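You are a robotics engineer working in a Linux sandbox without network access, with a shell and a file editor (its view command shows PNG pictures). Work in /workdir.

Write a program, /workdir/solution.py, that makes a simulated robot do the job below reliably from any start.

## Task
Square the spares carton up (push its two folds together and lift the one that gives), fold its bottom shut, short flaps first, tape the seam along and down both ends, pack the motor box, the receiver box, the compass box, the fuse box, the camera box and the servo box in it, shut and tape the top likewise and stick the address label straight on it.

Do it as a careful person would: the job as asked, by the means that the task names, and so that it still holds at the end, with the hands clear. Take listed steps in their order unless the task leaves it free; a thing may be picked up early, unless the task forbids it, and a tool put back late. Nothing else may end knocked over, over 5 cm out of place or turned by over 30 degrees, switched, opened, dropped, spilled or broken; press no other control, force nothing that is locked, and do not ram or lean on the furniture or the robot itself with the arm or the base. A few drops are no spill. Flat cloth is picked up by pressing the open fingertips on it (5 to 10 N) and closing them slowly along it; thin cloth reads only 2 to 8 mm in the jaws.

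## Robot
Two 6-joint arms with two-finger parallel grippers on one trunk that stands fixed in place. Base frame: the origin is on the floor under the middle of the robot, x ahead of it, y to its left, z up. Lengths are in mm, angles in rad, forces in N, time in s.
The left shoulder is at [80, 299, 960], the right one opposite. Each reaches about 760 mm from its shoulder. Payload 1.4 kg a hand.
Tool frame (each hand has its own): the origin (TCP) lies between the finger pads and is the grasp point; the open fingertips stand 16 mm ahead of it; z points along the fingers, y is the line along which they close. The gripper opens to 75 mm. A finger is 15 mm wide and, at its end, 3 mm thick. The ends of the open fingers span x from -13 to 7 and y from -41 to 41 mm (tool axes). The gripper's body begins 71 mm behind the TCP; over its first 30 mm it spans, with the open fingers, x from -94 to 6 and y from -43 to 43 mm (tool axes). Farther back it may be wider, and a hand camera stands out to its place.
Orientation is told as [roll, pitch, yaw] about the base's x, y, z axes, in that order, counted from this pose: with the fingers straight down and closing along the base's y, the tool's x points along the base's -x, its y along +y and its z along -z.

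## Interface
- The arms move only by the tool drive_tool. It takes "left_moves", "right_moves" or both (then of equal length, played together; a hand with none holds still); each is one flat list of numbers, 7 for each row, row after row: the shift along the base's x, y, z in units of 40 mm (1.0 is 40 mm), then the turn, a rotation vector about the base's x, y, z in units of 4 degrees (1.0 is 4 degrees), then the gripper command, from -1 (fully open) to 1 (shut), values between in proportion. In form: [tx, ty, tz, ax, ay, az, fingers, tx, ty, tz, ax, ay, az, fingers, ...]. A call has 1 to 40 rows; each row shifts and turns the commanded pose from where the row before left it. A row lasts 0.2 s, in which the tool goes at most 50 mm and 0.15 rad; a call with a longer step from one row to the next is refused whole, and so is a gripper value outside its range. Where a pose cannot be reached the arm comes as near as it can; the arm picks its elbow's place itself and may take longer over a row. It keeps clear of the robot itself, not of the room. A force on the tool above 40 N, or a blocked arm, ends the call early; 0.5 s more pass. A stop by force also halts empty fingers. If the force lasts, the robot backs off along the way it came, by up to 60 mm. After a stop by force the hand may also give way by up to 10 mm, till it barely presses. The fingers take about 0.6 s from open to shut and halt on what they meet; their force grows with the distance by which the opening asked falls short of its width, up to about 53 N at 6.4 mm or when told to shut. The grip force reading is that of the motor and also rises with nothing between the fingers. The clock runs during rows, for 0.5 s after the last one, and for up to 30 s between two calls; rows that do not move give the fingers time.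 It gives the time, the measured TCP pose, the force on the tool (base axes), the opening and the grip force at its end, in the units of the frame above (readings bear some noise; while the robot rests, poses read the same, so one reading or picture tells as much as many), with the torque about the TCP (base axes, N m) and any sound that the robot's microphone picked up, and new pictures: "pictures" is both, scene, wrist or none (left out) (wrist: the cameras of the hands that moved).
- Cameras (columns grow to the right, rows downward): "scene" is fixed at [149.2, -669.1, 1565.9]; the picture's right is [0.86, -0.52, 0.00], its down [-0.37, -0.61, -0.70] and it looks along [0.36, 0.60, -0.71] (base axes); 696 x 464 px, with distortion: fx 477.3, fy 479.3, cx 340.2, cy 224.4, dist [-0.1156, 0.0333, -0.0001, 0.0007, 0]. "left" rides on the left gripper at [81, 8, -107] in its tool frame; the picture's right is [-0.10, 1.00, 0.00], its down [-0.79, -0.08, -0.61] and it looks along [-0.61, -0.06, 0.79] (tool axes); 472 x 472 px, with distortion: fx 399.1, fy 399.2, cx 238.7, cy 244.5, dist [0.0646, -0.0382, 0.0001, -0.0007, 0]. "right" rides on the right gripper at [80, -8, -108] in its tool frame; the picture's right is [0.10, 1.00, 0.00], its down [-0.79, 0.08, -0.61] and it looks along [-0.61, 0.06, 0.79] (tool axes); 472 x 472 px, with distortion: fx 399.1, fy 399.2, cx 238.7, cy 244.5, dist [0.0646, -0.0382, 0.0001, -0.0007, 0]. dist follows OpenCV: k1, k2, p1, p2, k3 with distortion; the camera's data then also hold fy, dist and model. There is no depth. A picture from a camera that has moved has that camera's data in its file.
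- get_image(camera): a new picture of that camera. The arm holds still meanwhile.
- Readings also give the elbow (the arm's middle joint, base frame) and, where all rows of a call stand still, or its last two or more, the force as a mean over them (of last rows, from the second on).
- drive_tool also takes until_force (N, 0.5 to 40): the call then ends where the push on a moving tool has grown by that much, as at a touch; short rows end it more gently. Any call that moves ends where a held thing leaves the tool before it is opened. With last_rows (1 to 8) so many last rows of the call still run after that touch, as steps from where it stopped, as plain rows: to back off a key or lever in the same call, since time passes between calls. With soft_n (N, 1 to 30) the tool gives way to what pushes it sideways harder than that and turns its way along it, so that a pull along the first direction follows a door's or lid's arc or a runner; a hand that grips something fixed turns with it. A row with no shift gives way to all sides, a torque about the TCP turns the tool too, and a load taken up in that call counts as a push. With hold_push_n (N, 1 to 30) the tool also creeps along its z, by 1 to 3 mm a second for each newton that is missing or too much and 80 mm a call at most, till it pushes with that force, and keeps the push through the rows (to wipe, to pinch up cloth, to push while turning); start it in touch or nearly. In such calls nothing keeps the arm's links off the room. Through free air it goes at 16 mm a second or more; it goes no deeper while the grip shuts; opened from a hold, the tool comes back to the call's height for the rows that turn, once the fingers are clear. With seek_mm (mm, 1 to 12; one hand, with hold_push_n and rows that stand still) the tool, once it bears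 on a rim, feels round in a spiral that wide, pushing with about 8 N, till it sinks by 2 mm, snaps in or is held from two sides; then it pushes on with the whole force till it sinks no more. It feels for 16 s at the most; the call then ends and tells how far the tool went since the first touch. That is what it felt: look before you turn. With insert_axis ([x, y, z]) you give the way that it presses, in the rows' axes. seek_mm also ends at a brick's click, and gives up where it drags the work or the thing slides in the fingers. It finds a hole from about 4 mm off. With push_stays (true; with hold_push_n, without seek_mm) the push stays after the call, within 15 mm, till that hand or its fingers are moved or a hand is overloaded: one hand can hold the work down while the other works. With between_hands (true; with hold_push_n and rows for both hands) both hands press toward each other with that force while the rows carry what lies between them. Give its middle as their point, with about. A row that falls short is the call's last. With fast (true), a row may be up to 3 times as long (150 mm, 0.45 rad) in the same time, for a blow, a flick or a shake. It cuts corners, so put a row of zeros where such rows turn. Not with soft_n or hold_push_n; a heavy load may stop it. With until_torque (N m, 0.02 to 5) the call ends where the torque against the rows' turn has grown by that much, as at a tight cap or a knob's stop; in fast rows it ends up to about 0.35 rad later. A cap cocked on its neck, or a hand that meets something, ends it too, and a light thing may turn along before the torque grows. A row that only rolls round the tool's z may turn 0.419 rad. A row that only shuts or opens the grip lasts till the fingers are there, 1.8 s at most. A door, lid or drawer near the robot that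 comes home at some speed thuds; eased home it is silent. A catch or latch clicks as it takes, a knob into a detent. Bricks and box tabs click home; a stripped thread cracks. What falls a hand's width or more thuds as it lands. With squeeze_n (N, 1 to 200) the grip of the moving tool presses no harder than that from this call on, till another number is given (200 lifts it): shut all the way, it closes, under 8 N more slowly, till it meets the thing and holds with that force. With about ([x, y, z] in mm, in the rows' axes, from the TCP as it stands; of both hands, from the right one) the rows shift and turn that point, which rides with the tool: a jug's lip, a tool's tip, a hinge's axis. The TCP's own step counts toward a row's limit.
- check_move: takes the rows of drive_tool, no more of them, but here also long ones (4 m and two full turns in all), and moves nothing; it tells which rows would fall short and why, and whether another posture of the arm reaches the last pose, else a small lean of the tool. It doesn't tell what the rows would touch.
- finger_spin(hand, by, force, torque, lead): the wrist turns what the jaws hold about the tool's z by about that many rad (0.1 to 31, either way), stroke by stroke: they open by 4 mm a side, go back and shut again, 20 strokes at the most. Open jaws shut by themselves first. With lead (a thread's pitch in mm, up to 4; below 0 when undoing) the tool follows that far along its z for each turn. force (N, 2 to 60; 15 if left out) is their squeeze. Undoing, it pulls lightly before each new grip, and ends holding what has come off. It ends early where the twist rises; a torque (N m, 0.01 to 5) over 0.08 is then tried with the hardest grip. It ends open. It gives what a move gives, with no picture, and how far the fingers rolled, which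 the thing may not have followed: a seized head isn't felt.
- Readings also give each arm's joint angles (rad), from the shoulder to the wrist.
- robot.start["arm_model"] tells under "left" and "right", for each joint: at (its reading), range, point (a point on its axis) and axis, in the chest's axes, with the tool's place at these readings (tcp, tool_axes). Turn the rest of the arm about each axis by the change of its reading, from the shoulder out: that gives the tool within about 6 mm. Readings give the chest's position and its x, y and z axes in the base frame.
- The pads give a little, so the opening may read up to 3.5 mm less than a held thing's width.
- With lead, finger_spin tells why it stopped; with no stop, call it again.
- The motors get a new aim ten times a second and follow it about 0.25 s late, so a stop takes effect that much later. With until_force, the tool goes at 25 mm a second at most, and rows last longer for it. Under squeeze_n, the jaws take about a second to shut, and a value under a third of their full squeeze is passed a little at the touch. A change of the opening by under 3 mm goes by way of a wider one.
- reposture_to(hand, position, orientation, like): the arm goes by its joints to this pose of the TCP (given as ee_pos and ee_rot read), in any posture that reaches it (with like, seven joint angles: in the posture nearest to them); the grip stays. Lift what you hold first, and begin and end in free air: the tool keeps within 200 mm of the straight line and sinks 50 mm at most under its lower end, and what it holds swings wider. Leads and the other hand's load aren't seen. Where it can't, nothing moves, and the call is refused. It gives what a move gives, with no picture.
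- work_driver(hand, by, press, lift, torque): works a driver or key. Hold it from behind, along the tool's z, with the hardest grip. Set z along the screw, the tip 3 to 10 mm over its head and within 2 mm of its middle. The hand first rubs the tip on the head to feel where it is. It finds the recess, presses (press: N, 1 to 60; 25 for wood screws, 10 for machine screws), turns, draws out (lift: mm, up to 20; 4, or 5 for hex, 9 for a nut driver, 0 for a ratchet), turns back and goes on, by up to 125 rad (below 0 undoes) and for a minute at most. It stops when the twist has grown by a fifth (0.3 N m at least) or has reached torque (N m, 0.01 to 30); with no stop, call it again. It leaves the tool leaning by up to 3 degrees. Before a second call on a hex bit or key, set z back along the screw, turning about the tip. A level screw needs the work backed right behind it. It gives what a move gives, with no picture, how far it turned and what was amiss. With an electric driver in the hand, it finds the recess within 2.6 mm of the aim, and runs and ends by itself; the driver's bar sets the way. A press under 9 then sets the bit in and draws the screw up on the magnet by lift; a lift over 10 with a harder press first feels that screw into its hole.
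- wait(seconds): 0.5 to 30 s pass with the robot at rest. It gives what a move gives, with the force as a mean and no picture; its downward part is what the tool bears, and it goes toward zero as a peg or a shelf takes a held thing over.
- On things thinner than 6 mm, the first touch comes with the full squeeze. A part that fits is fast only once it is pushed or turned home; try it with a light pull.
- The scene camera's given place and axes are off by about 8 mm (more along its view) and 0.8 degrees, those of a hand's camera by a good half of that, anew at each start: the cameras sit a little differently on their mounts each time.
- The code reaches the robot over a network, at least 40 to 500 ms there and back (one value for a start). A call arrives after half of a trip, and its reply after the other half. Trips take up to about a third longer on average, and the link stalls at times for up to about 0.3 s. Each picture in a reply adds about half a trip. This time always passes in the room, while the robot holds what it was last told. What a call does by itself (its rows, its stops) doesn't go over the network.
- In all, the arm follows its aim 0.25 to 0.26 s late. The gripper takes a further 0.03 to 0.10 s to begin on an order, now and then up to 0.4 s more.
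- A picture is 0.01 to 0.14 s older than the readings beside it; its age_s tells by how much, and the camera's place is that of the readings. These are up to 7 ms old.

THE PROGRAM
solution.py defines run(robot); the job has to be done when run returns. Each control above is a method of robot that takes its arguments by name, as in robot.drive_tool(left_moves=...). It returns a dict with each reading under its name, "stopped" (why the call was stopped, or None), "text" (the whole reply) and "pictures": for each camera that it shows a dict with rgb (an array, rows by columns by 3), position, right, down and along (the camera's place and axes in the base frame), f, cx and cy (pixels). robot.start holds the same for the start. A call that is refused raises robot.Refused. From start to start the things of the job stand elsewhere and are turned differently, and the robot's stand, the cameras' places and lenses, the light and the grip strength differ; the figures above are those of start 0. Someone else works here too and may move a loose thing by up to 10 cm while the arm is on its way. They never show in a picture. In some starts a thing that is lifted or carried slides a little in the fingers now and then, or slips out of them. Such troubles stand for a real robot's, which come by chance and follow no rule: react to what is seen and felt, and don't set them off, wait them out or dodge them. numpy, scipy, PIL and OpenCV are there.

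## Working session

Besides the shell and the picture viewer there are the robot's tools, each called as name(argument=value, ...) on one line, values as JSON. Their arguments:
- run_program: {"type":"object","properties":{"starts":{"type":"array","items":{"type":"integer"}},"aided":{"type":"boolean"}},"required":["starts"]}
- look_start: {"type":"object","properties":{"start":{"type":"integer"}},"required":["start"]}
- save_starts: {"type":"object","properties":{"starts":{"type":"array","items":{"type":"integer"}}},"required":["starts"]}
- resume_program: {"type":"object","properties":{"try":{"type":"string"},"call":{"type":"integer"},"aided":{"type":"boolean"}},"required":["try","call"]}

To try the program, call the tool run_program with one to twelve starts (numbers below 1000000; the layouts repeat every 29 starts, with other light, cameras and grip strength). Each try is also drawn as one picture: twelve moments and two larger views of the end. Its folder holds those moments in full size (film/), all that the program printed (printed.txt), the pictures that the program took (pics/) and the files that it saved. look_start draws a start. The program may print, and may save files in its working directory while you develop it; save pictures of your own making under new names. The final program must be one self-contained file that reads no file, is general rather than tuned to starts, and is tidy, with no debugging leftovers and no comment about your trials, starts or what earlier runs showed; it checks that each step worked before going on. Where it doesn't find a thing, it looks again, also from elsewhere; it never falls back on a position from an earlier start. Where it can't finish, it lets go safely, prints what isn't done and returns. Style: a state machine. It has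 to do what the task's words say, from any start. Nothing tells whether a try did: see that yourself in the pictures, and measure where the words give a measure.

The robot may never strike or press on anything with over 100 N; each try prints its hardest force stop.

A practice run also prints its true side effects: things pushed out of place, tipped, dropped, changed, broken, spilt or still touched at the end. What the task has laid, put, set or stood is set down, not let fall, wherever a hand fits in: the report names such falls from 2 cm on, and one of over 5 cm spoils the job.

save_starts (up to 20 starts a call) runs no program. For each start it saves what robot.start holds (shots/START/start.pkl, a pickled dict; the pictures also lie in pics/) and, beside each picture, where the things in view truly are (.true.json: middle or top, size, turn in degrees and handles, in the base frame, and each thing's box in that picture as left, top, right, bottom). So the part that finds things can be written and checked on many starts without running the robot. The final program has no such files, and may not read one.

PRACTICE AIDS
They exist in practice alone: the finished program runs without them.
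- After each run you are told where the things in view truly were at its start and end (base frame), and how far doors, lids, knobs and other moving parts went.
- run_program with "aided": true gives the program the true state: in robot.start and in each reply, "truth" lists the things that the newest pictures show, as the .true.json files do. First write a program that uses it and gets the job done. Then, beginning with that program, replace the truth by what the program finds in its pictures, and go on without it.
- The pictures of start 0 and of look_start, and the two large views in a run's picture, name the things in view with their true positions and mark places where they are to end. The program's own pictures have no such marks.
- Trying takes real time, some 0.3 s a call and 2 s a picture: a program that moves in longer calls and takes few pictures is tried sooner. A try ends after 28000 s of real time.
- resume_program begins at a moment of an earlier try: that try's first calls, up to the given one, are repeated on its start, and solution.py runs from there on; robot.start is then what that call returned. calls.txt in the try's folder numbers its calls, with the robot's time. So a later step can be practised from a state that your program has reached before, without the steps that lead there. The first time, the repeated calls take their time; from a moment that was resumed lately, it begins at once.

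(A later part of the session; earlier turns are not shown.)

```bash
cd /workdir; python3 -c "
import cv2, numpy as np
ims=[cv2.imread(f'shots/{i}/pics/000_scene.png') for i in list(range(19,31))]
cv2.imwrite(f'v/m2.png',np.vstack([np.hstack(ims[r*3:r*3+3]) for r in range(4)]))
"
python3 -c "
import json,pickle
for i in list(range(20,31))+[33]:
    d=json.load(open(f'shots/{i}/pics/000_scene.true.json'))
    s=pickle.load(open(f'shots/{i}/start.pkl','rb'))
    print(i, s['pictures']['scene']['position'], s['left_ee_pos'], s['right_ee_pos'], s['chest position'])
    print('   ', [(t['name'].replace('spares carton','C').replace(' box',''),[int(x) for x in t.get('centre',t.get('top'))],int(t['yaw'])) for t in d['things'] if 'size' in t and (i>28 or 'box' not in t['name'])])
"
```

```text
20 [ 123.7 -495.3 1703. ] [321.9, 426.8, 982.0] [267.1, 49.7, 954.2] [-0.1, 0.1, 960.1]
    [('C', [391, 176, 742], -4), ('C inside', [388, 131, 823], -4), ('address label', [424, -408, 815], -113)]
21 [ 151.4 -751.7 1525.8] [228.0, 607.3, 955.8] [271.5, -17.4, 955.4] [0.0, -0.1, 960.0]
    [('C inside', [426, 88, 823], -109), ('address label', [449, -460, 815], -77)]
22 [ 150.5 -212.2 1835.9] [239.6, 357.8, 954.5] [271.8, 12.0, 955.1] [0.2, 0.1, 959.9]
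    [('C', [323, 189, 742], -79), ('C inside', [280, 181, 823], -79), ('address label', [353, -424, 815], -82)]
23 [  68.3  215.2 1869.7] [158.9, 539.4, 1007.2] [269.5, 36.7, 954.7] [0.0, -0.1, 960.1]
    [('C inside', [387, 219, 823], -82), ('address label', [607, -361, 815], -119), ('red tape gun', [502, -171, 769], 10)]
24 [  62.1 1177.1 1547.5] [300.8, 291.3, 955.3] [271.4, -17.3, 955.3] [-0.1, -0.1, 960.0]
    [('C', [501, 145, 742], -84), ('C inside', [457, 141, 823], -84), ('red tape gun', [502, -221, 769], 10)]
25 [  -20.1 -1503.1  1777. ] [354.5, 335.6, 955.0] [271.4, -22.1, 955.2] [0.0, -0.1, 960.1]
    [('C', [419, 33, 742], -91), ('C inside', [375, 33, 823], -91), ('address label', [522, -516, 815], -89)]
26 [ 164.9 -574.3 1672.4] [368.8, 322.8, 954.9] [272.1, -21.2, 976.9] [0.0, -0.1, 960.0]
    [('C', [493, 65, 742], -84), ('address label', [669, -464, 815], -87)]
27 [ 251.5 -715.1 1461.4] [295.9, 354.2, 1000.8] [271.3, 18.2, 955.1] [0.1, 0.1, 960.1]
    [('C', [467, 146, 742], -67), ('C inside', [426, 128, 823], -67), ('address label', [524, -401, 815], -78)]
28 [ 261.1 -753.5 1605.7] [326.8, 337.0, 998.3] [272.0, -10.4, 955.4] [0.1, -0.1, 960.0]
    [('C inside', [448, 112, 823], -110), ('address label', [518, -475, 815], -53)]
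29 [ 260.1  601.9 1731.4] [206.6, 516.6, 1018.0] [270.0, -34.6, 955.5] [-0.1, 0.2, 960.0]
    [('C', [465, 122, 742], -81), ('motor', [559, 411, 759], -7), ('C inside', [421, 115, 823], -81), ('receiver', [473, 306, 752], -152), ('compass', [708, 99, 754], 151), ('fuse', [570, 327, 753], 9), ('camera', [689, 471, 758], 60), ('servo', [639, 235, 754], -5), ('address label', [529, -457, 815], -121)]
30 [  54.2  668.3 1650.7] [219.5, 613.1, 956.0] [268.7, -31.9, 954.8] [-0.0, -0.1, 960.2]
    [('C', [505, 117, 742], -102), ('motor', [462, 337, 759], -79), ('C inside', [461, 127, 823], -102), ('receiver', [564, 432, 752], 179), ('compass', [555, 529, 754], 123), ('fuse', [488, 444, 753], -124), ('camera', [383, 482, 758], 82), ('servo', [625, 289, 754], -67), ('address label', [600, -447, 815], -113)]
33 [ 253.1 -773.9 1550.2] [263.4, 583.3, 956.5] [270.0, -34.2, 954.8] [-0.1, 0.1, 960.1]
    [('motor', [405, 237, 759], -95), ('C inside', [538, 45, 823], -178), ('receiver', [427, 394, 752], -6), ('compass', [481, 303, 754], 159), ('fuse', [614, 260, 753], -143), ('camera', [655, 437, 758], 178), ('servo', [513, 436, 754], 140), ('address label', [676, -459, 815], -89)]
```

View /workdir/v/m1.png

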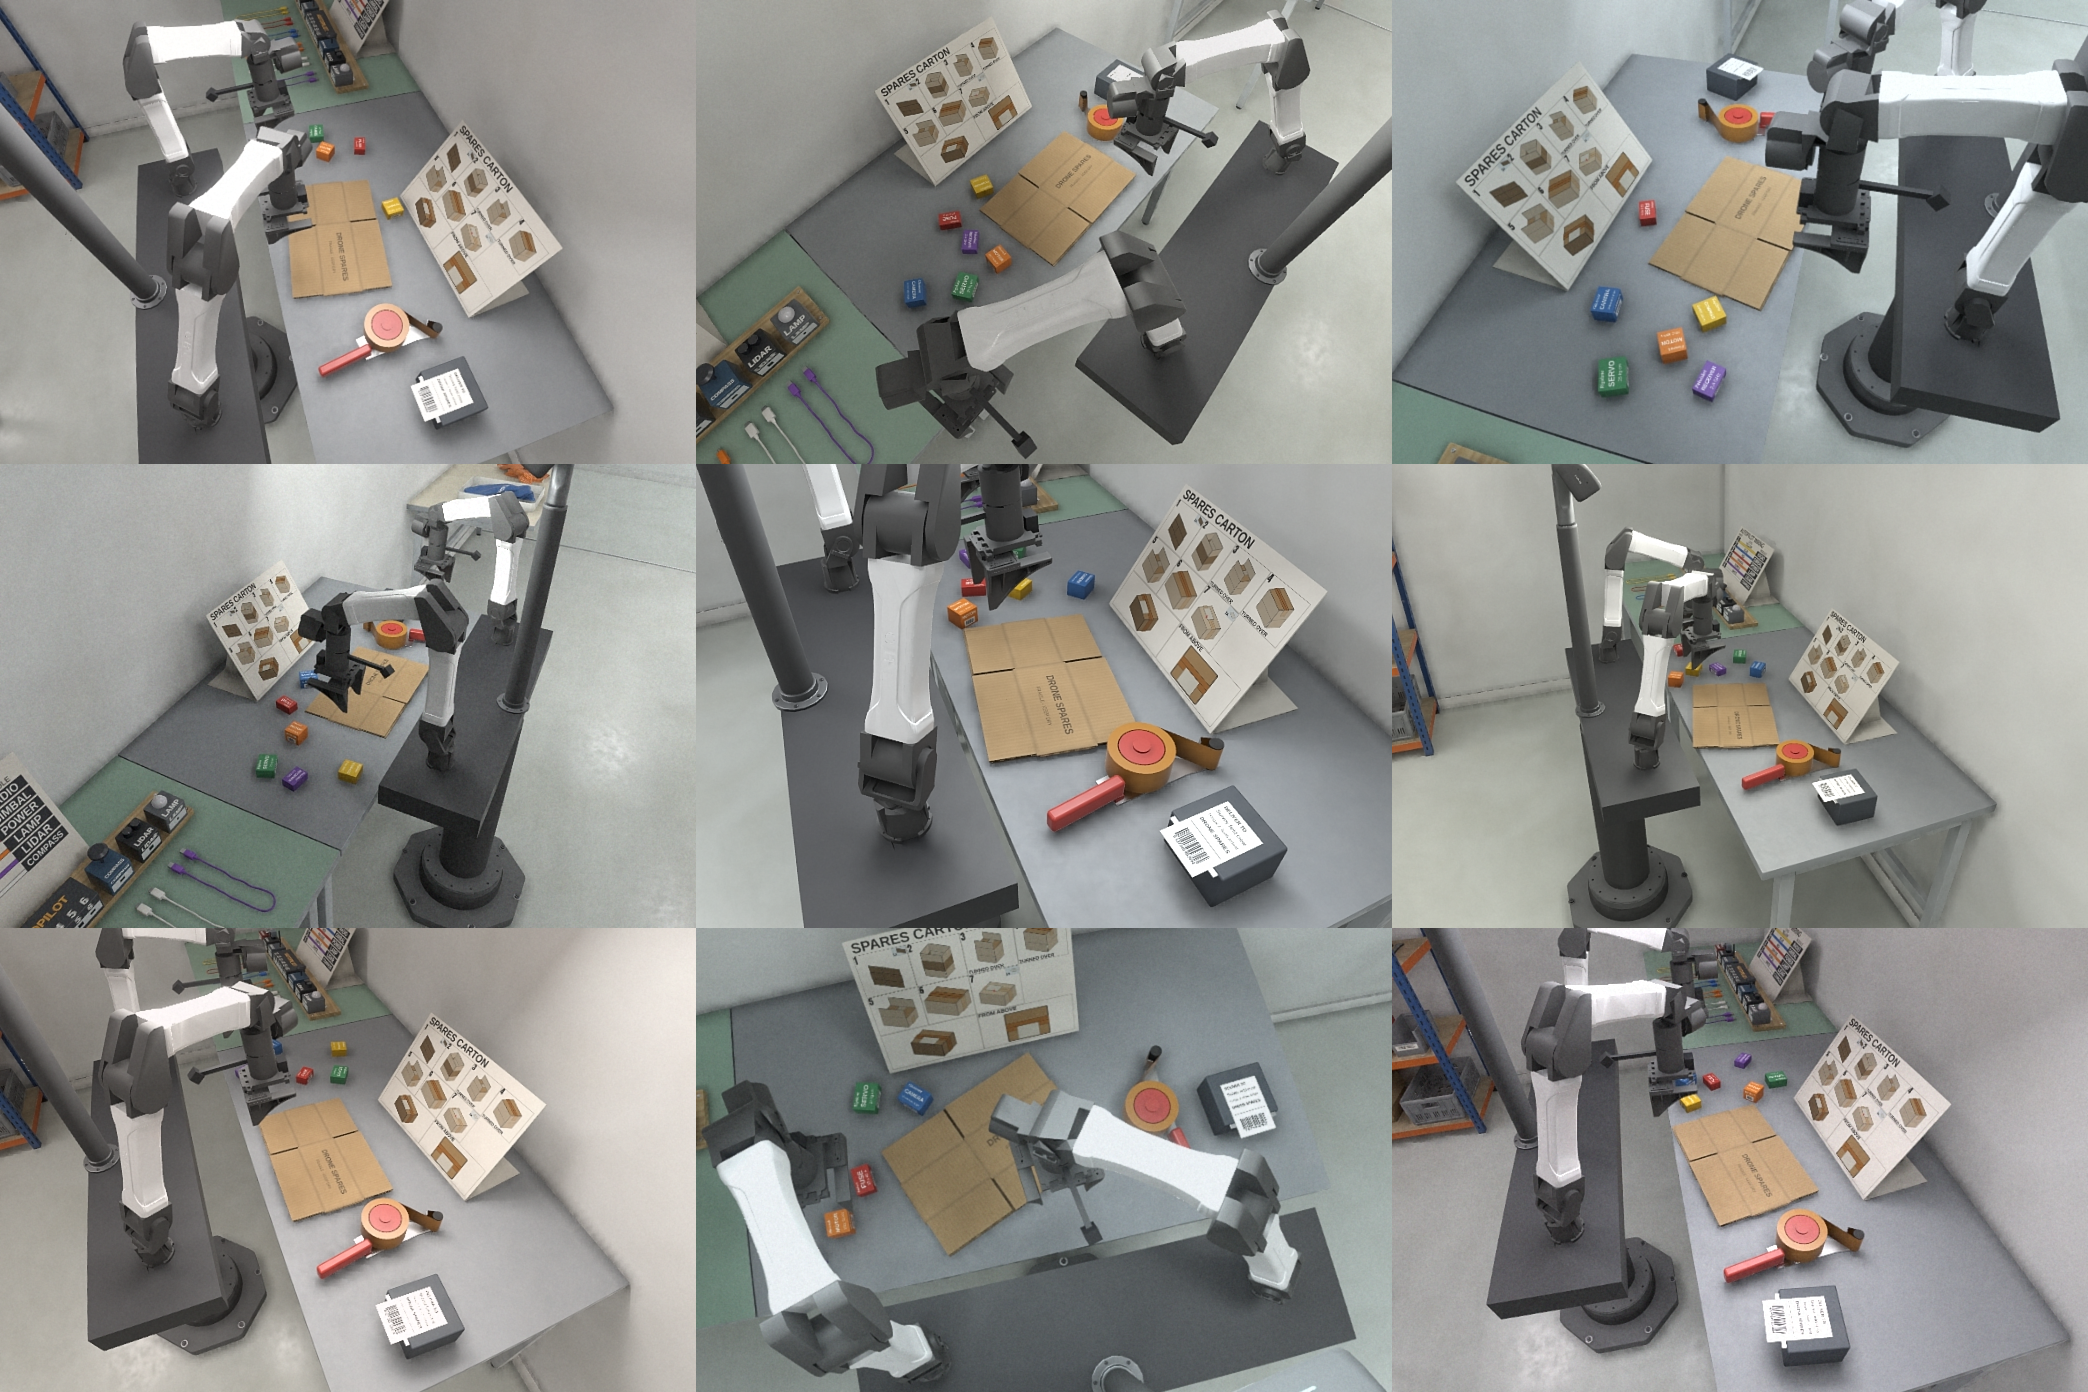

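View /workdir/v/m2.png

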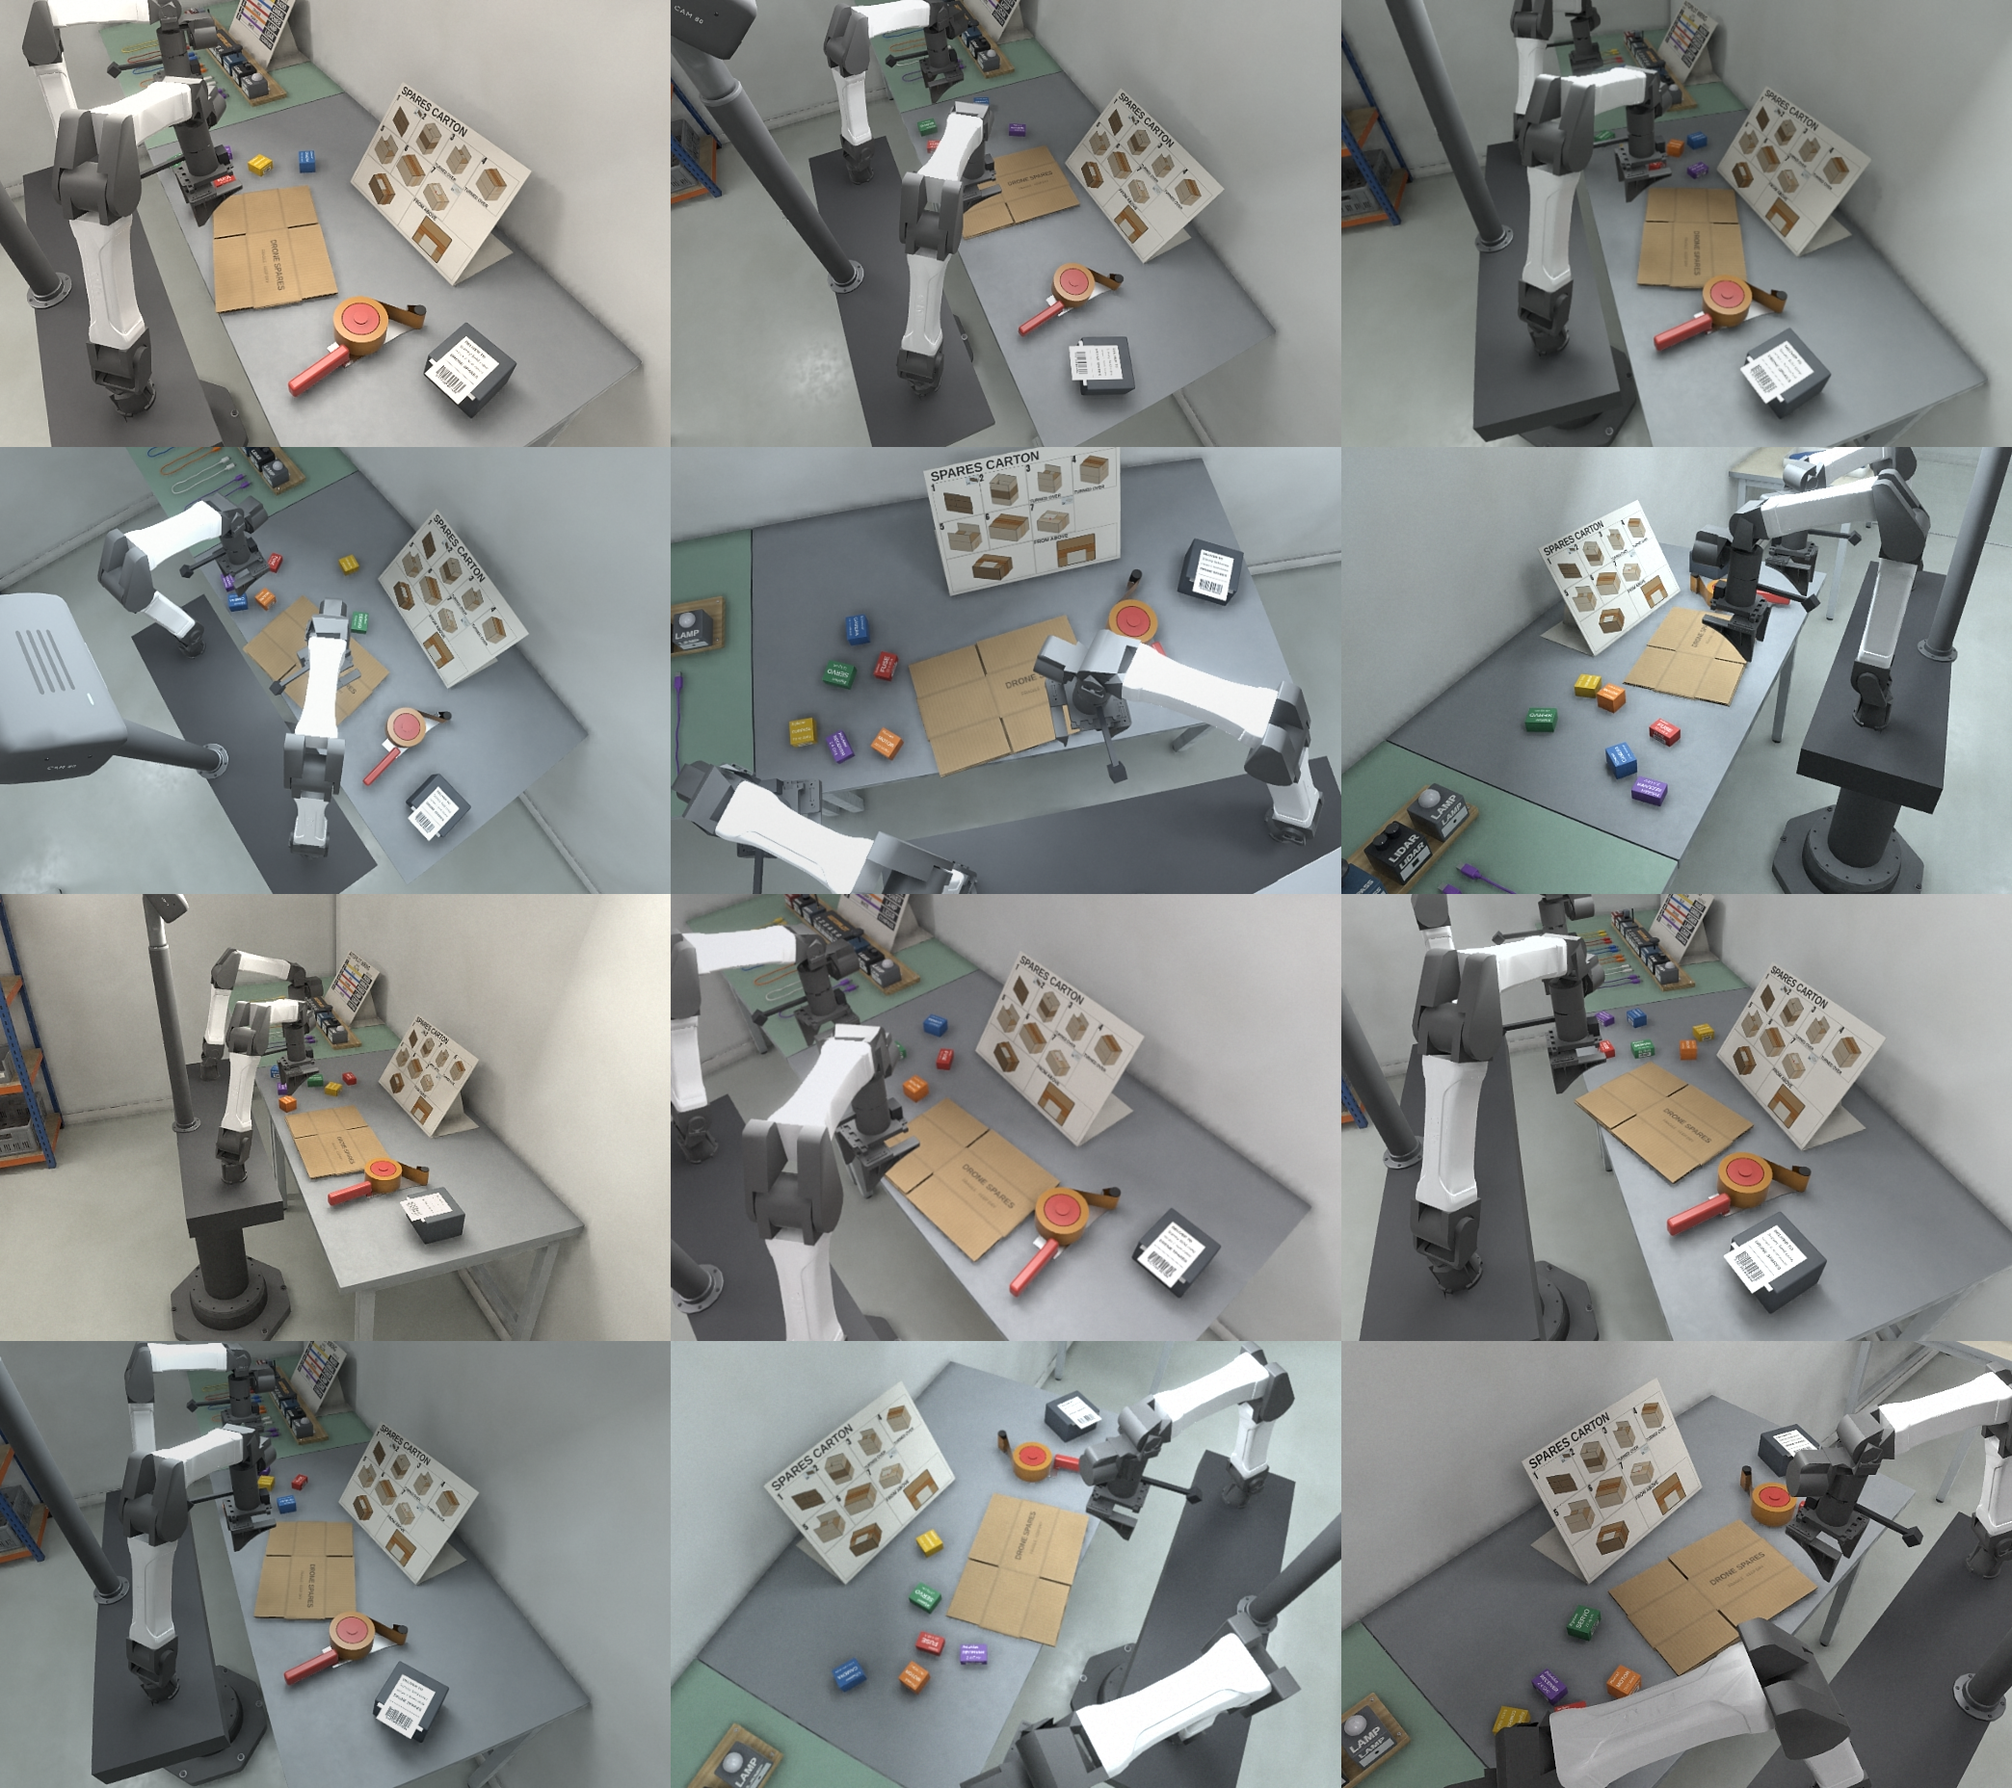

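```bash
cd /workdir; mkdir -p dev; cat > dev/kin.py <<'EOF'
import numpy as np
from scipy.spatial.transform import Rotation as Rot
R0 = np.diag([-1.0, 1.0, -1.0])
def rpy2R(rpy): return Rot.from_euler('xyz', rpy).as_matrix() @ R0
def R2rpy(R): return Rot.from_matrix(R @ R0.T).as_euler('xyz')
def rotv(v): return Rot.from_rotvec(v).as_matrix()
def unit(v):
    v=np.asarray(v,float); return v/np.linalg.norm(v)
def frame(z, x):
    z=unit(z); x=np.asarray(x,float); x=unit(x-z*(x@z))
    return np.column_stack([x,np.cross(z,x),z])
class Kin:
    def __init__(s, m, chest=(0,0,960.)):
        k=[0,1,3,4,5,6]
        s.at=np.array(m['at'])[k]; s.rng=np.array(m['range'])[k]
        s.pt=np.array(m['point'])[k]+chest; s.ax=np.array([unit(a) for a in np.array(m['axis'])[k]])
        s.tcp=np.array(m['tcp'])+chest
        U,_,V=np.linalg.svd(np.array(m['tool_axes']).T); s.R=U@V
    def fk(s,q,full=False):
        R=np.eye(3); t=np.zeros(3); P=[];A=[]
        for i in range(6):
            p=R@s.pt[i]+t; a=R@s.ax[i]; P.append(p);A.append(a)
            D=rotv(a*(q[i]-s.at[i])); R=D@R; t=D@(t-p)+p
        if full: return R@s.tcp+t,R@s.R,np.array(P),np.array(A)
        return R@s.tcp+t,R@s.R
    def ik(s,p,R,q0=None):
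        q=(s.at if q0 is None else np.array(q0)).copy()
        for it in range(80):
            pp,RR,P,A=s.fk(q,True)
            e=np.r_[(p-pp)/200,Rot.from_matrix(R@RR.T).as_rotvec()]
            if np.linalg.norm(e)<1e-4: break
            J=np.vstack([np.cross(A,pp-P).T/200,A.T])
            d=np.linalg.solve(J.T@J+1e-3*np.eye(6),J.T@e)
            q=np.clip(q+d*min(1,0.4/np.abs(d).max()),s.rng[:,0],s.rng[:,1])
        return q,np.linalg.norm(e[:3])*200,np.degrees(np.linalg.norm(e[3:]))
EOF
python3 -c "
import sys; sys.path.insert(0,'dev')
from kin import *
import pickle
np.set_printoptions(precision=2,suppress=True)
for st in [0,4]:
  s=pickle.load(open(f'shots/{st}/start.pkl','rb'))
  for h in ['left','right']:
    K=Kin(s['arm_model'][h])
    p,R,P,A=K.fk(np.array([0,0,np.pi/2,0,np.pi/2,0]),True)
    print(h,p);print(R);print(P);print(A)
"
```

```text
left [ 565.38  299.99 1240.06]
[[-0.  0.  1.]
 [ 0.  1. -0.]
 [-1.  0. -0.]]
[[  60.    300.    919.1 ]
 [  80.01  299.97  960.  ]
 [  80.01  299.94 1223.99]
 [ 324.99  300.02 1284.02]
 [ 399.02  300.05 1323.58]
 [ 434.29  300.01 1284.02]]
[[ 0.  0. -1.]
 [-0.  1.  0.]
 [-0.  1. -0.]
 [-0.  1. -0.]
 [ 0.  0.  1.]
 [-1.  0.  0.]]
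right [ 565.36 -300.05 1240.04]
[[ 0.  0.  1.]
 [-0.  1. -0.]
 [-1. -0.  0.]]
[[  60.   -300.    919.1 ]
 [  80.01 -300.02  960.  ]
 [  80.   -300.01 1224.01]
 [ 325.01 -299.98 1284.04]
 [ 399.05 -299.95 1323.5 ]
 [ 434.31 -300.05 1284.01]]
[[ 0.  0.  1.]
 [ 0.  1.  0.]
 [ 0.  1.  0.]
 [ 0.  1.  0.]
 [ 0. -0. -1.]
 [ 1. -0.  0.]]
left [ 565.34  299.97 1239.9 ]
[[ 0.  0.  1.]
 [ 0.  1. -0.]
 [-1.  0.  0.]]
[[  60.    300.    919.1 ]
 [  80.01  300.    960.  ]
 [  80.03  300.   1224.01]
 [ 325.04  299.96 1283.99]
 [ 399.04  299.95 1323.46]
 [ 434.35  299.95 1283.95]]
[[ 0.  0. -1.]
 [ 0.  1.  0.]
 [ 0.  1.  0.]
 [ 0.  1. -0.]
 [ 0. -0.  1.]
 [-1.  0. -0.]]
right [ 565.37 -300.05 1240.04]
[[-0.  0.  1.]
 [ 0.  1. -0.]
 [-1.  0. -0.]]
[[  60.   -300.    919.1 ]
 [  80.01 -299.97  960.  ]
 [  80.   -299.96 1223.98]
 [ 324.99 -300.01 1284.03]
 [ 399.   -300.04 1323.47]
 [ 434.29 -300.01 1283.99]]
[[ 0.  0.  1.]
 [ 0.  1.  0.]
 [ 0.  1.  0.]
 [ 0.  1.  0.]
 [-0.  0. -1.]
 [ 1. -0. -0.]]
```

```bash
cd /workdir; cat > solution.py <<'EOF'
import sys, os, time
import numpy as np
from scipy.spatial.transform import Rotation as Rot
R0 = np.diag([-1.0, 1.0, -1.0])
def rpy2R(rpy): return Rot.from_euler('xyz', rpy).as_matrix() @ R0
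def unit(v):
    v=np.asarray(v,float); return v/np.linalg.norm(v)
def frame(z, x):
    z=unit(z); x=np.asarray(x,float); x=unit(x-z*(x@z))
    return np.column_stack([x,np.cross(z,x),z])
def run(robot):
    print(os.getcwd(), os.listdir('.'), __file__ if '__file__' in globals() else None)
    r=robot.start
    cmd={h:(np.array(r[h+'_ee_pos']),rpy2R(r[h+'_ee_rot'])) for h in ('left','right')}
    def go(pics='wrist',g=-1,**tg):
        n=1
        for h,(p,R) in tg.items():
            n=max(n,int(np.linalg.norm(np.array(p)-cmd[h][0])/35)+1,int(Rot.from_matrix(R@cmd[h][1].T).magnitude()/0.12)+1)
        kw={}
        for h,(p,R) in tg.items():
            row=list((np.array(p)-cmd[h][0])/n/40)+list(np.degrees(Rot.from_matrix(R@cmd[h][1].T).as_rotvec())/n/4)+[g]
            kw[h+'_moves']=[float(x) for x in row*n]
            cmd[h]=(np.array(p,float),R)
        t=time.time()
        r=robot.drive_tool(pictures=pics,**kw)
        print('---',round(time.time()-t,1),n,{h:(p,Rot.from_matrix(R@R0).as_euler('xyz').round(3)) for h,(p,R) in tg.items()})
        print(r['text'])
        return r
    r=go(right=([400,-270,950],rpy2R([0,0,0])),left=([500,100,1050],rpy2R([0,-0.6,0])),pics='both')
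    print(r.keys())
    go(right=([480,-270,1000],rpy2R([0,0.5,0])),left=([620,100,1020],rpy2R([0,-0.6,0])))
    go(right=([560,-270,880],rpy2R([0,0.0,0])),left=([620,0,1020],rpy2R([0,-0.6,0])))
    go(right=([600,-160,850],rpy2R([0,0.0,-1.57])),left=([400,200,1020],rpy2R([0,-0.6,0])))
    go(right=([600,-160,790],rpy2R([0,-0.4,-1.57])))
    go(right=([500,-130,790],rpy2R([0,-0.4,-1.57])))
    go(right=([500,-130,950],rpy2R([0,-0.0,0])))
    go(right=([640,-380,900],rpy2R([0,-0.0,1.57])))
    go(right=([640,-370,840],rpy2R([0,-0.2,1.7])))
    go(right=([640,-370,950],rpy2R([0,-0.2,1.7])))
    go(right=([400,-450,950],rpy2R([0,0,0])))
    go(right=([380,-400,830],rpy2R([0,-0.4,-0.4])))
    go(right=([380,-400,1000],rpy2R([0,0,0])))
    go(right=([450,-100,1000],rpy2R([0,0,0])),left=([450,130,960],rpy2R([0,-0.9,-1.57])),pics='both')
    go(right=([450,-100,1000],rpy2R([0,0,-1.3])),left=([450,130,961],rpy2R([0,-0.9,-1.57])),pics='both')
    go(right=([450,-100,1000],rpy2R([0,0,-1.3])),left=([450,130,960],rpy2R([0,-0.9,-1.57])),pics='both',g=1)
    go(right=([450,-100,1000],rpy2R([0,0,1.57])),left=([450,130,961],rpy2R([0,-0.9,-1.57])),pics='both')
EOF
```

```text
(no output)
```

run_program(starts=[0], aided=true)

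```text
start 0: the program ran to its end; ended at 38 s after 17 calls; force stops 0; side effects: none; picture: runs/003_start0/film.png
truly, at the start (base frame, mm): spares carton middle [465.0, 122.0, 742.0], turned -81.0 degrees; motor box middle [559.0, 411.0, 759.0], turned -7.0 degrees; spares carton inside top [421.0, 115.0, 823.0], turned -81.0 degrees; receiver box middle [473.0, 306.0, 752.0], turned -152.0 degrees; compass box middle [708.0, 99.0, 754.0], turned 151.0 degrees; fuse box middle [570.0, 327.0, 753.0], turned 9.0 degrees; camera box middle [689.0, 471.0, 758.0], turned 60.0 degrees; servo box middle [639.0, 235.0, 754.0], turned -5.0 degrees; address label middle [529.0, -457.0, 815.0], turned -121.0 degrees; spares carton back bottom flap middle [401.0, -51.0, 751.0], turned to 0.0 degrees (shut 90.0, open 0.0); spares carton right bottom flap middle [410.0, -80.0, 745.0], turned to -0.0 degrees (shut 90.0, open 0.0); spares carton left bottom flap middle [374.0, 137.0, 748.0], turned to 0.0 degrees (shut 90.0, open 0.0); spares carton left wall middle [460.0, 151.0, 748.0], turned to 2.0 degrees (shut 90.0, open 0.0); spares carton front bottom flap middle [375.0, 107.0, 742.0], turned to 0.0 degrees (shut 90.0, open 0.0); spares carton left top flap middle [547.0, 166.0, 748.0], turned to 0.0 degrees (shut 90.0, open 0.0); spares carton back wall middle [491.0, -36.0, 751.0], turned to 178.0 degrees (shut 90.0, open 0.0)
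truly, at the end (base frame, mm): motor box middle [559.0, 411.0, 759.0], turned -7.0 degrees; spares carton inside top [421.0, 115.0, 823.0], turned -81.0 degrees; receiver box middle [473.0, 306.0, 752.0], turned -152.0 degrees; compass box middle [708.0, 99.0, 754.0], turned 151.0 degrees; fuse box middle [570.0, 327.0, 753.0], turned 9.0 degrees; camera box middle [689.0, 471.0, 758.0], turned 60.0 degrees; servo box middle [639.0, 235.0, 754.0], turned -5.0 degrees; address label middle [529.0, -457.0, 815.0], turned -121.0 degrees; spares carton back bottom flap middle [401.0, -51.0, 751.0], turned to 0.0 degrees (shut 90.0, open 0.0); spares carton right bottom flap middle [410.0, -80.0, 745.0], turned to -0.0 degrees (shut 90.0, open 0.0); spares carton left bottom flap middle [374.0, 137.0, 748.0], turned to 0.0 degrees (shut 90.0, open 0.0); spares carton left wall middle [460.0, 151.0, 748.0], turned to 2.0 degrees (shut 90.0, open 0.0); spares carton front bottom flap middle [375.0, 107.0, 742.0], turned to 0.0 degrees (shut 90.0, open 0.0); spares carton back wall middle [491.0, -36.0, 751.0], turned to 178.0 degrees (shut 90.0, open 0.0); spares carton right wall middle [496.0, -66.0, 745.0], turned to 2.0 degrees (shut 90.0, open 0.0); spares carton left top flap middle [547.0, 166.0, 748.0], turned to 0.0 degrees (shut 90.0, open 0.0)
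truly, parts that move: spares carton back bottom flap turns from 90 (shut) to 0 (open) degrees: 0 at the start, 0 to 0 on the way, 0 at the end; spares carton right bottom flap turns from 90 (shut) to 0 (open) degrees: -0 at the start, -0 to -0 on the way, -0 at the end; spares carton left bottom flap turns from 90 (shut) to 0 (open) degrees: 0 at the start, 0 to 0 on the way, 0 at the end; spares carton left wall turns from 90 (shut) to 0 (open) degrees: 2 at the start, 2 to 2 on the way, 2 at the end; spares carton front bottom flap turns from 90 (shut) to 0 (open) degrees: 0 at the start, 0 to 0 on the way, 0 at the end; spares carton left top flap turns from 90 (shut) to 0 (open) degrees: 0 at the start, 0 to 0 on the way, 0 at the end; spares carton back wall turns from 90 (shut) to 0 (open) degrees: 178 at the start, 178 to 178 on the way, 178 at the end; spares carton right wall turns from 90 (shut) to 0 (open) degrees: 2 at the start, 2 to 2 on the way, 2 at the end
.9, -61.7, 979.0]
right_ee_rot: [-0.047, -0.04, -1.438]
right_ft_force: [1.8, 1.2, 0.5]
right_torque: [-0.01, 0.01, 0.03]
right_width: 74.9
right_grip_force: 0.0
right_joint angles: [0.611, 0.328, 0.0, 1.44, 1.435, 1.585, 2.051]
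right_elbow: [145.9, -240.0, 1210.1]
right hand out of reach, approached as far as the arm can: row 9 (row 9: joint 6 at its end (1 is at the shoulder); short by 1.0 mm and 0.122 rad)
left joints allow a turn about the tool's z of: [0.349, -4.014]
right joints allow a turn about the tool's z of: [0.0, -1.571]
chest position: [-0.0, -0.1, 960.0]
chest axes: [[1.0, 0.0, 0.0], [0.0, 1.0, 0.0], [0.0, 0.0, 1.0]]
--- 2.5 1 {'right': ([450, -100, 1000], array([ 0. ,  0. , -1.3])), 'left': ([450, 130, 960], array([-0.  , -0.9 , -1.57]))}
clock: 32.3
left_ee_pos: [377.8, 222.0, 975.4]
left_ee_rot: [0.003, -0.895, -1.571]
left_ft_force: [-0.2, 0.3, 1.2]
left_torque: [-0.01, -0.02, -0.01]
left_width: 0.0
left_grip_force: 36.2
left_joint angles: [-0.077, 0.208, 0.0, 1.726, 1.297, 0.677, -1.688]
left_elbow: [134.0, 306.3, 1217.9]
right_ee_pos: [335.6, -61.9, 979.3]
right_ee_rot: [-0.047, -0.042, -1.44]
right_ft_force: [0.5, 0.7, -0.5]
right_torque: [0.02, 0.01, -0.02]
right_width: 0.0
right_grip_force: 36.3
right_joint angles: [0.613, 0.328, 0.0, 1.44, 1.436, 1.587, 2.054]
right_elbow: [145.9, -240.0, 1210.1]
left joints allow a turn about the tool's z of: [0.349, -3.84]
right joints allow a turn about the tool's z of: [0.0, -1.571]
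chest position: [-0.0, -0.1, 960.0]
chest axes: [[1.0, 0.0, 0.0], [0.0, 1.0, 0.0], [0.0, 0.0, 1.0]]
--- 5.6 24 {'right': ([450, -100, 1000], array([0.  , 0.  , 1.57])), 'left': ([450, 130, 961], array([-0.  , -0.9 , -1.57]))}
clock: 37.8
left_ee_pos: [376.7, 221.2, 975.3]
left_ee_rot: [-0.006, -0.895, -1.564]
left_ft_force: [-0.2, -0.2, 0.3]
left_torque: [-0.02, -0.01, 0.0]
left_width: 74.6
left_grip_force: 0.0
left_joint angles: [-0.073, 0.206, 0.0, 1.73, 1.297, 0.679, -1.684]
left_elbow: [134.1, 304.9, 1218.0]
right_ee_pos: [337.4, -62.9, 979.7]
right_ee_rot: [-0.051, -0.033, 1.417]
right_ft_force: [1.5, 2.3, 1.0]
right_torque: [0.01, 0.03, -0.02]
right_width: 74.9
right_grip_force: 0.1
right_joint angles: [0.787, 0.45, 0.0, 1.269, 1.367, 1.592, -0.628]
right_elbow: [155.1, -203.9, 1197.8]
left joints allow a turn about the tool's z of: [0.349, -3.84]
right joints allow a turn about the tool's z of: [2.793, -1.396]
chest position: [-0.0, -0.1, 960.0]
chest axes: [[1.0, 0.0, 0.0], [0.0, 1.0, 0.0], [0.0, 0.0, 1.0]]
```

```bash
cd /workdir; ls -R runs/003_start0 | head -70; cat runs/003_start0/calls.txt | cut -c1-200; grep -v -e chest -e elbow -e grip_force -e torque runs/003_start0/printed.txt | head -90
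```

```text
runs/003_start0:
calls.txt
film
film.png
pics
printed.txt
solution.py

runs/003_start0/film:
00_0s.png
01_2s.png
02_8s.png
03_8s.png
04_13s.png
05_22s.png
06_28s.png
07_31s.png
08_32s.png
09_32s.png
10_38s.png
11_38s.png

runs/003_start0/pics:
000_left.json
000_left.png
000_right.json
000_right.png
000_scene.json
000_scene.png
001_left.json
001_left.png
001_right.json
001_right.png
001_scene.json
001_scene.png
002_left.json
002_left.png
002_right.json
002_right.png
003_left.json
003_left.png
003_right.json
003_right.png
004_left.json
004_left.png
004_right.json
004_right.png
006_right.json
006_right.png
007_right.json
007_right.png
008_right.json
008_right.png
010_right.json
010_right.png
011_right.json
011_right.png
012_right.json
012_right.png
013_right.json
013_right.png
015_right.json
015_right.png
016_right.json
016_right.png
017_left.json
017_left.png
017_right.json
017_right.png
017_scene.json
1 2.2 s drive_tool
2 3.3 s drive_tool
3 4.2 s drive_tool
4 7.7 s drive_tool
5 9.1 s drive_tool
6 10.1 s drive_tool
7 13.3 s drive_tool
8 16.3 s drive_tool
9 17.3 s drive_tool
10 18.3 s drive_tool
11 21.9 s drive_tool
12 23.5 s drive_tool
13 25.1 s drive_tool
14 28.4 s drive_tool
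15 30.9 s drive_tool
16 32.3 s drive_tool
17 37.8 s drive_tool
/workdir/runs/003_start0 ['.link', 'solution.py', 'printed.txt', 'pics'] solution.py
--- 3.2 8 {'right': ([400, -270, 950], array([0., 0., 0.])), 'left': ([500, 100, 1050], array([ 0. , -0.6,  0. ]))}
clock: 2.2
left_ee_pos: [498.2, 99.8, 1050.9]
left_ee_rot: [-0.003, -0.593, -0.002]
left_ft_force: [-2.4, 1.5, -2.2]
left_width: 74.9
left_joint angles: [0.482, 0.546, 0.0, 0.894, 1.159, 1.829, 0.407]
right_ee_pos: [398.3, -269.7, 948.5]
right_ee_rot: [-0.012, -0.01, 0.002]
right_ft_force: [-1.8, -0.2, -0.4]
right_width: 74.9
right_joint angles: [0.084, 0.428, 0.0, 1.428, 1.278, 1.583, 0.082]
left joints allow a turn about the tool's z of: [2.443, -1.571]
right joints allow a turn about the tool's z of: [1.92, -2.269]
--- 1.7 5 {'right': ([480, -270, 1000], array([0. , 0.5, 0. ])), 'left': ([620, 100, 1020], array([ 0. , -0.6,  0. ]))}
clock: 3.3
left_ee_pos: [546.9, 97.3, 1042.8]
left_ee_rot: [-0.009, -0.607, 0.005]
left_ft_force: [-2.1, 0.1, -0.9]
left_width: 74.9
left_joint angles: [0.44, 0.864, 0.0, 0.379, 1.333, 1.812, 0.372]
right_ee_pos: [416.0, -268.9, 961.5]
right_ee_rot: [-0.003, 0.106, -0.002]
right_ft_force: [-3.1, -0.3, -1.0]
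right_width: 74.9
right_joint angles: [0.075, 0.628, 0.0, 1.094, 1.525, 1.567, 0.077]
right hand out of reach, approached as far as the arm can: row 2 (row 2: joint 4 at its end (1 is at the shoulder); short by 17.0 mm and 0.087 rad)
left joints allow a turn about the tool's z of: [0.175, -1.571]
right joints allow a turn about the tool's z of: [1.92, -2.094]
--- 1.7 5 {'right': ([560, -270, 880], array([0., 0., 0.])), 'left': ([620, 0, 1020], array([ 0. , -0.6,  0. ]))}
clock: 4.2
left_ee_pos: [548.3, 90.5, 1039.0]
left_ee_rot: [-0.011, -0.609, 0.003]
left_ft_force: [-1.0, 0.8, -1.0]
left_width: 74.9
left_joint angles: [0.452, 0.923, 0.0, 0.281, 1.375, 1.815, 0.38]
left hand out of reach, approached as far as the arm can: row 1 (row 1: the arm can't take that pose from this posture; short by 11.0 mm and 0.0 rad)
right_ee_pos: [433.3, -268.5, 934.0]
right_ee_rot: [-0.002, 0.023, -0.002]
right_ft_force: [2.3, 0.2, 1.1]
right_width: 74.9
right_joint angles: [0.075, 0.613, 0.0, 1.208, 1.344, 1.571, 0.077]
left joints allow a turn about the tool's z of: [0.0, -1.571]
right joints allow a turn about the tool's z of: [1.92, -2.094]
--- 3.5 14 {'right': ([600, -160, 850], array([ 0.  ,  0.  , -1.57])), 'left': ([400, 200, 1020], array([ 0. , -0.6,  0. ]))}
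clock: 7.7
left_ee_pos: [328.7, 290.0, 1038.7]
left_ee_rot: [-0.002, -0.606, 0.002]
left_ft_force: [0.8, -1.6, -0.3]
left_width: 74.9
left_joint angles: [0.045, -0.379, 0.0, 1.965, 0.949, 1.595, 0.038]
right_ee_pos: [473.5, -161.1, 906.8]
right_ee_rot: [-0.005, 0.011, -1.566]
right_ft_force: [1.1, 0.9, 0.1]
right_width: 74.9
right_joint angles: [0.222, 0.625, 0.0, 1.295, 1.223, 1.56, 1.787]
left joints allow a turn about the tool's z of: [2.269, -2.094]
right joints allow a turn about the tool's z of: [0.175, -4.014]
--- 2.0 4 {'right': ([600, -160, 790], array([ 0.  , -0.4 , -1.57]))}
clock: 9.1
left_ee_pos: [328.8, 290.2, 1038.7]
left_ee_rot: [-0.002, -0.606, 0.002]
left_ft_force: [0.9, -0.8, 1.0]
left_width: 74.9
left_joint angles: [0.045, -0.379, 0.0, 1.965, 0.948, 1.595, 0.038]
right_ee_pos: [472.7, -159.6, 848.5]
right_ee_rot: [-0.006, -0.38, -1.566]
right_ft_force: [-2.3, 0.0, -0.1]
right_width: 74.9
right_joint angles: [0.372, 0.794, 0.0, 1.229, 1.269, 1.923, 1.965]
right joints allow a turn about the tool's z of: [0.0, -4.189]
--- 1.3 3 {'right': ([500, -130, 790], array([ 0.  , -0.4 , -1.57]))}
clock: 10.1
left_ee_pos: [328.7, 290.2, 1038.7]
left_ee_rot: [-0.002, -0.606, 0.002]
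left_ft_force: [1.7, -0.6, 0.2]
left_width: 74.9
left_joint angles: [0.045, -0.379, 0.0, 1.967, 0.948, 1.595, 0.038]
right_ee_pos: [420.2, -145.1, 846.1]
right_ee_rot: [-0.005, -0.388, -1.562]
right_ft_force: [0.5, 1.5, 0.0]
right_width: 74.9
right_joint angles: [0.456, 0.637, 0.0, 1.508, 1.176, 1.916, 2.051]
right hand out of reach, approached as far as the arm can: row 2 (row 2: joint 6 at its end (1 is at the shoulder); short by 11.0 mm and 0.0 rad)
right joints allow a turn about the tool's z of: [0.0, -4.189]
--- 2.6 14 {'right': ([500, -130, 950], array([0., 0., 0.]))}
clock: 13.3
left_ee_pos: [328.6, 290.3, 1038.6]
left_ee_rot: [-0.002, -0.606, 0.002]
```

View /workdir/runs/003_start0/film.png

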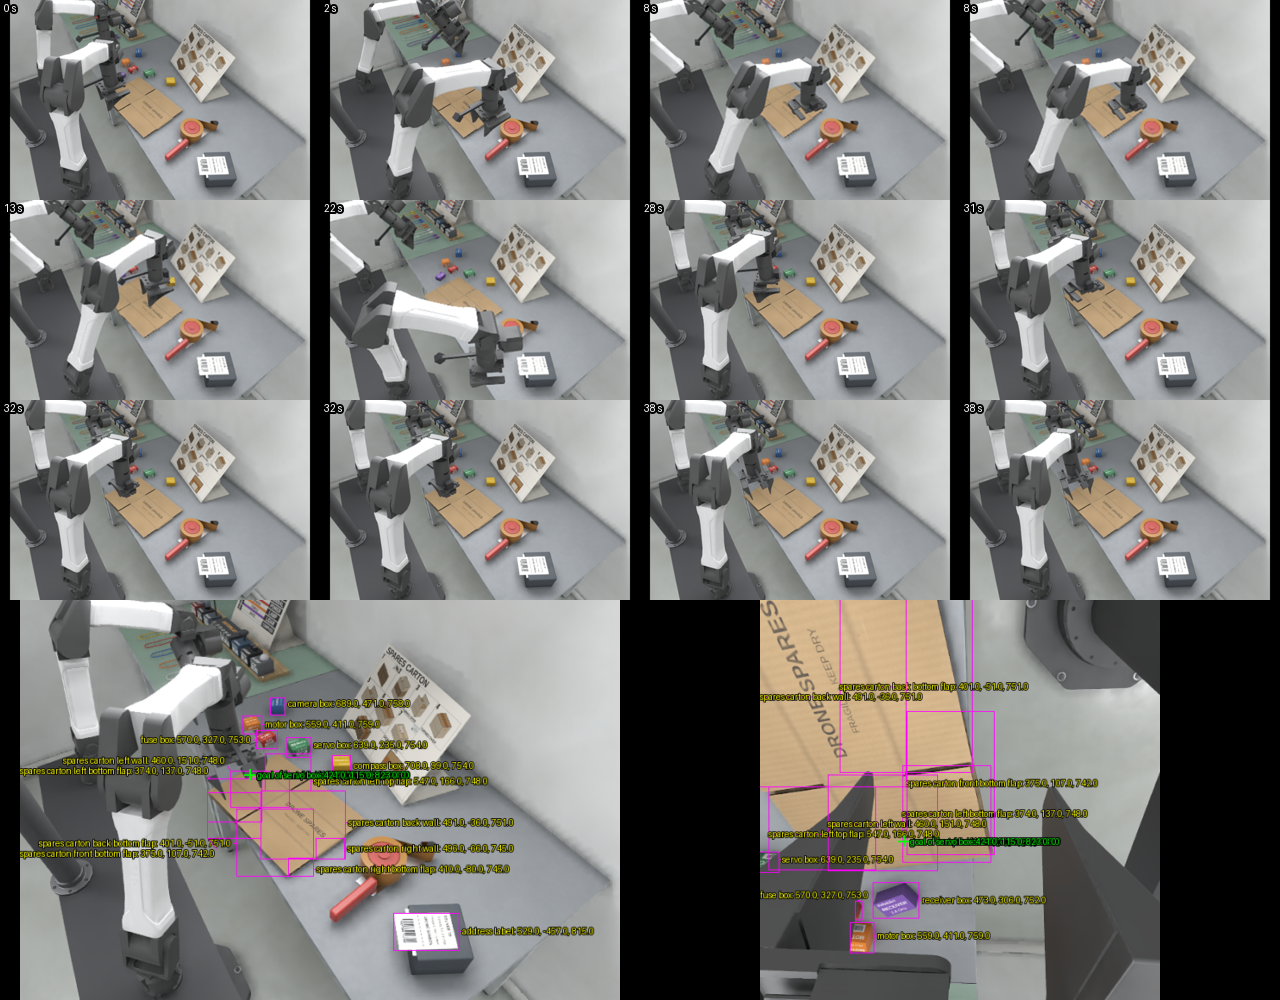

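```bash
cd /workdir; pip list 2>/dev/null | head -40; which gcc g++ cc; python3 --version; cat > dev/mont.py <<'EOF'
import sys, cv2, numpy as np, glob, os
def mont(files, out, cols=4, size=None):
    ims=[]
    for f in files:
        im=cv2.imread(f)
        if im is None: continue
        H=size or 472
        im=cv2.resize(im,(int(im.shape[1]*H/im.shape[0]),H),interpolation=cv2.INTER_AREA if H<im.shape[0] else cv2.INTER_CUBIC)
        cv2.putText(im,os.path.basename(f)[:-4],(4,16),0,0.55,(0,0,255),2)
        ims.append(im)
    rows=[np.hstack(ims[i:i+cols]) for i in range(0,len(ims),cols)]
    W=max(r.shape[1] for r in rows)
    cv2.imwrite(out,np.vstack([np.pad(r,((0,0),(0,W-r.shape[1]),(0,0))) for r in rows]))
if __name__=='__main__':
    mont(sys.argv[3:],'/workdir/v/a.png',int(sys.argv[1]),int(sys.argv[2]))
EOF
python3 dev/mont.py 3 600 runs/003_start0/pics/{001_left,003_left,001_right,003_right,004_right,006_right}.png
```

```text
Python 3.13.15which: no gcc in (/usr/local/sbin:/usr/local/bin:/usr/sbin:/usr/bin:/sbin:/bin)
which: no g++ in (/usr/local/sbin:/usr/local/bin:/usr/sbin:/usr/bin:/sbin:/bin)
which: no cc in (/usr/local/sbin:/usr/local/bin:/usr/sbin:/usr/bin:/sbin:/bin)
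```

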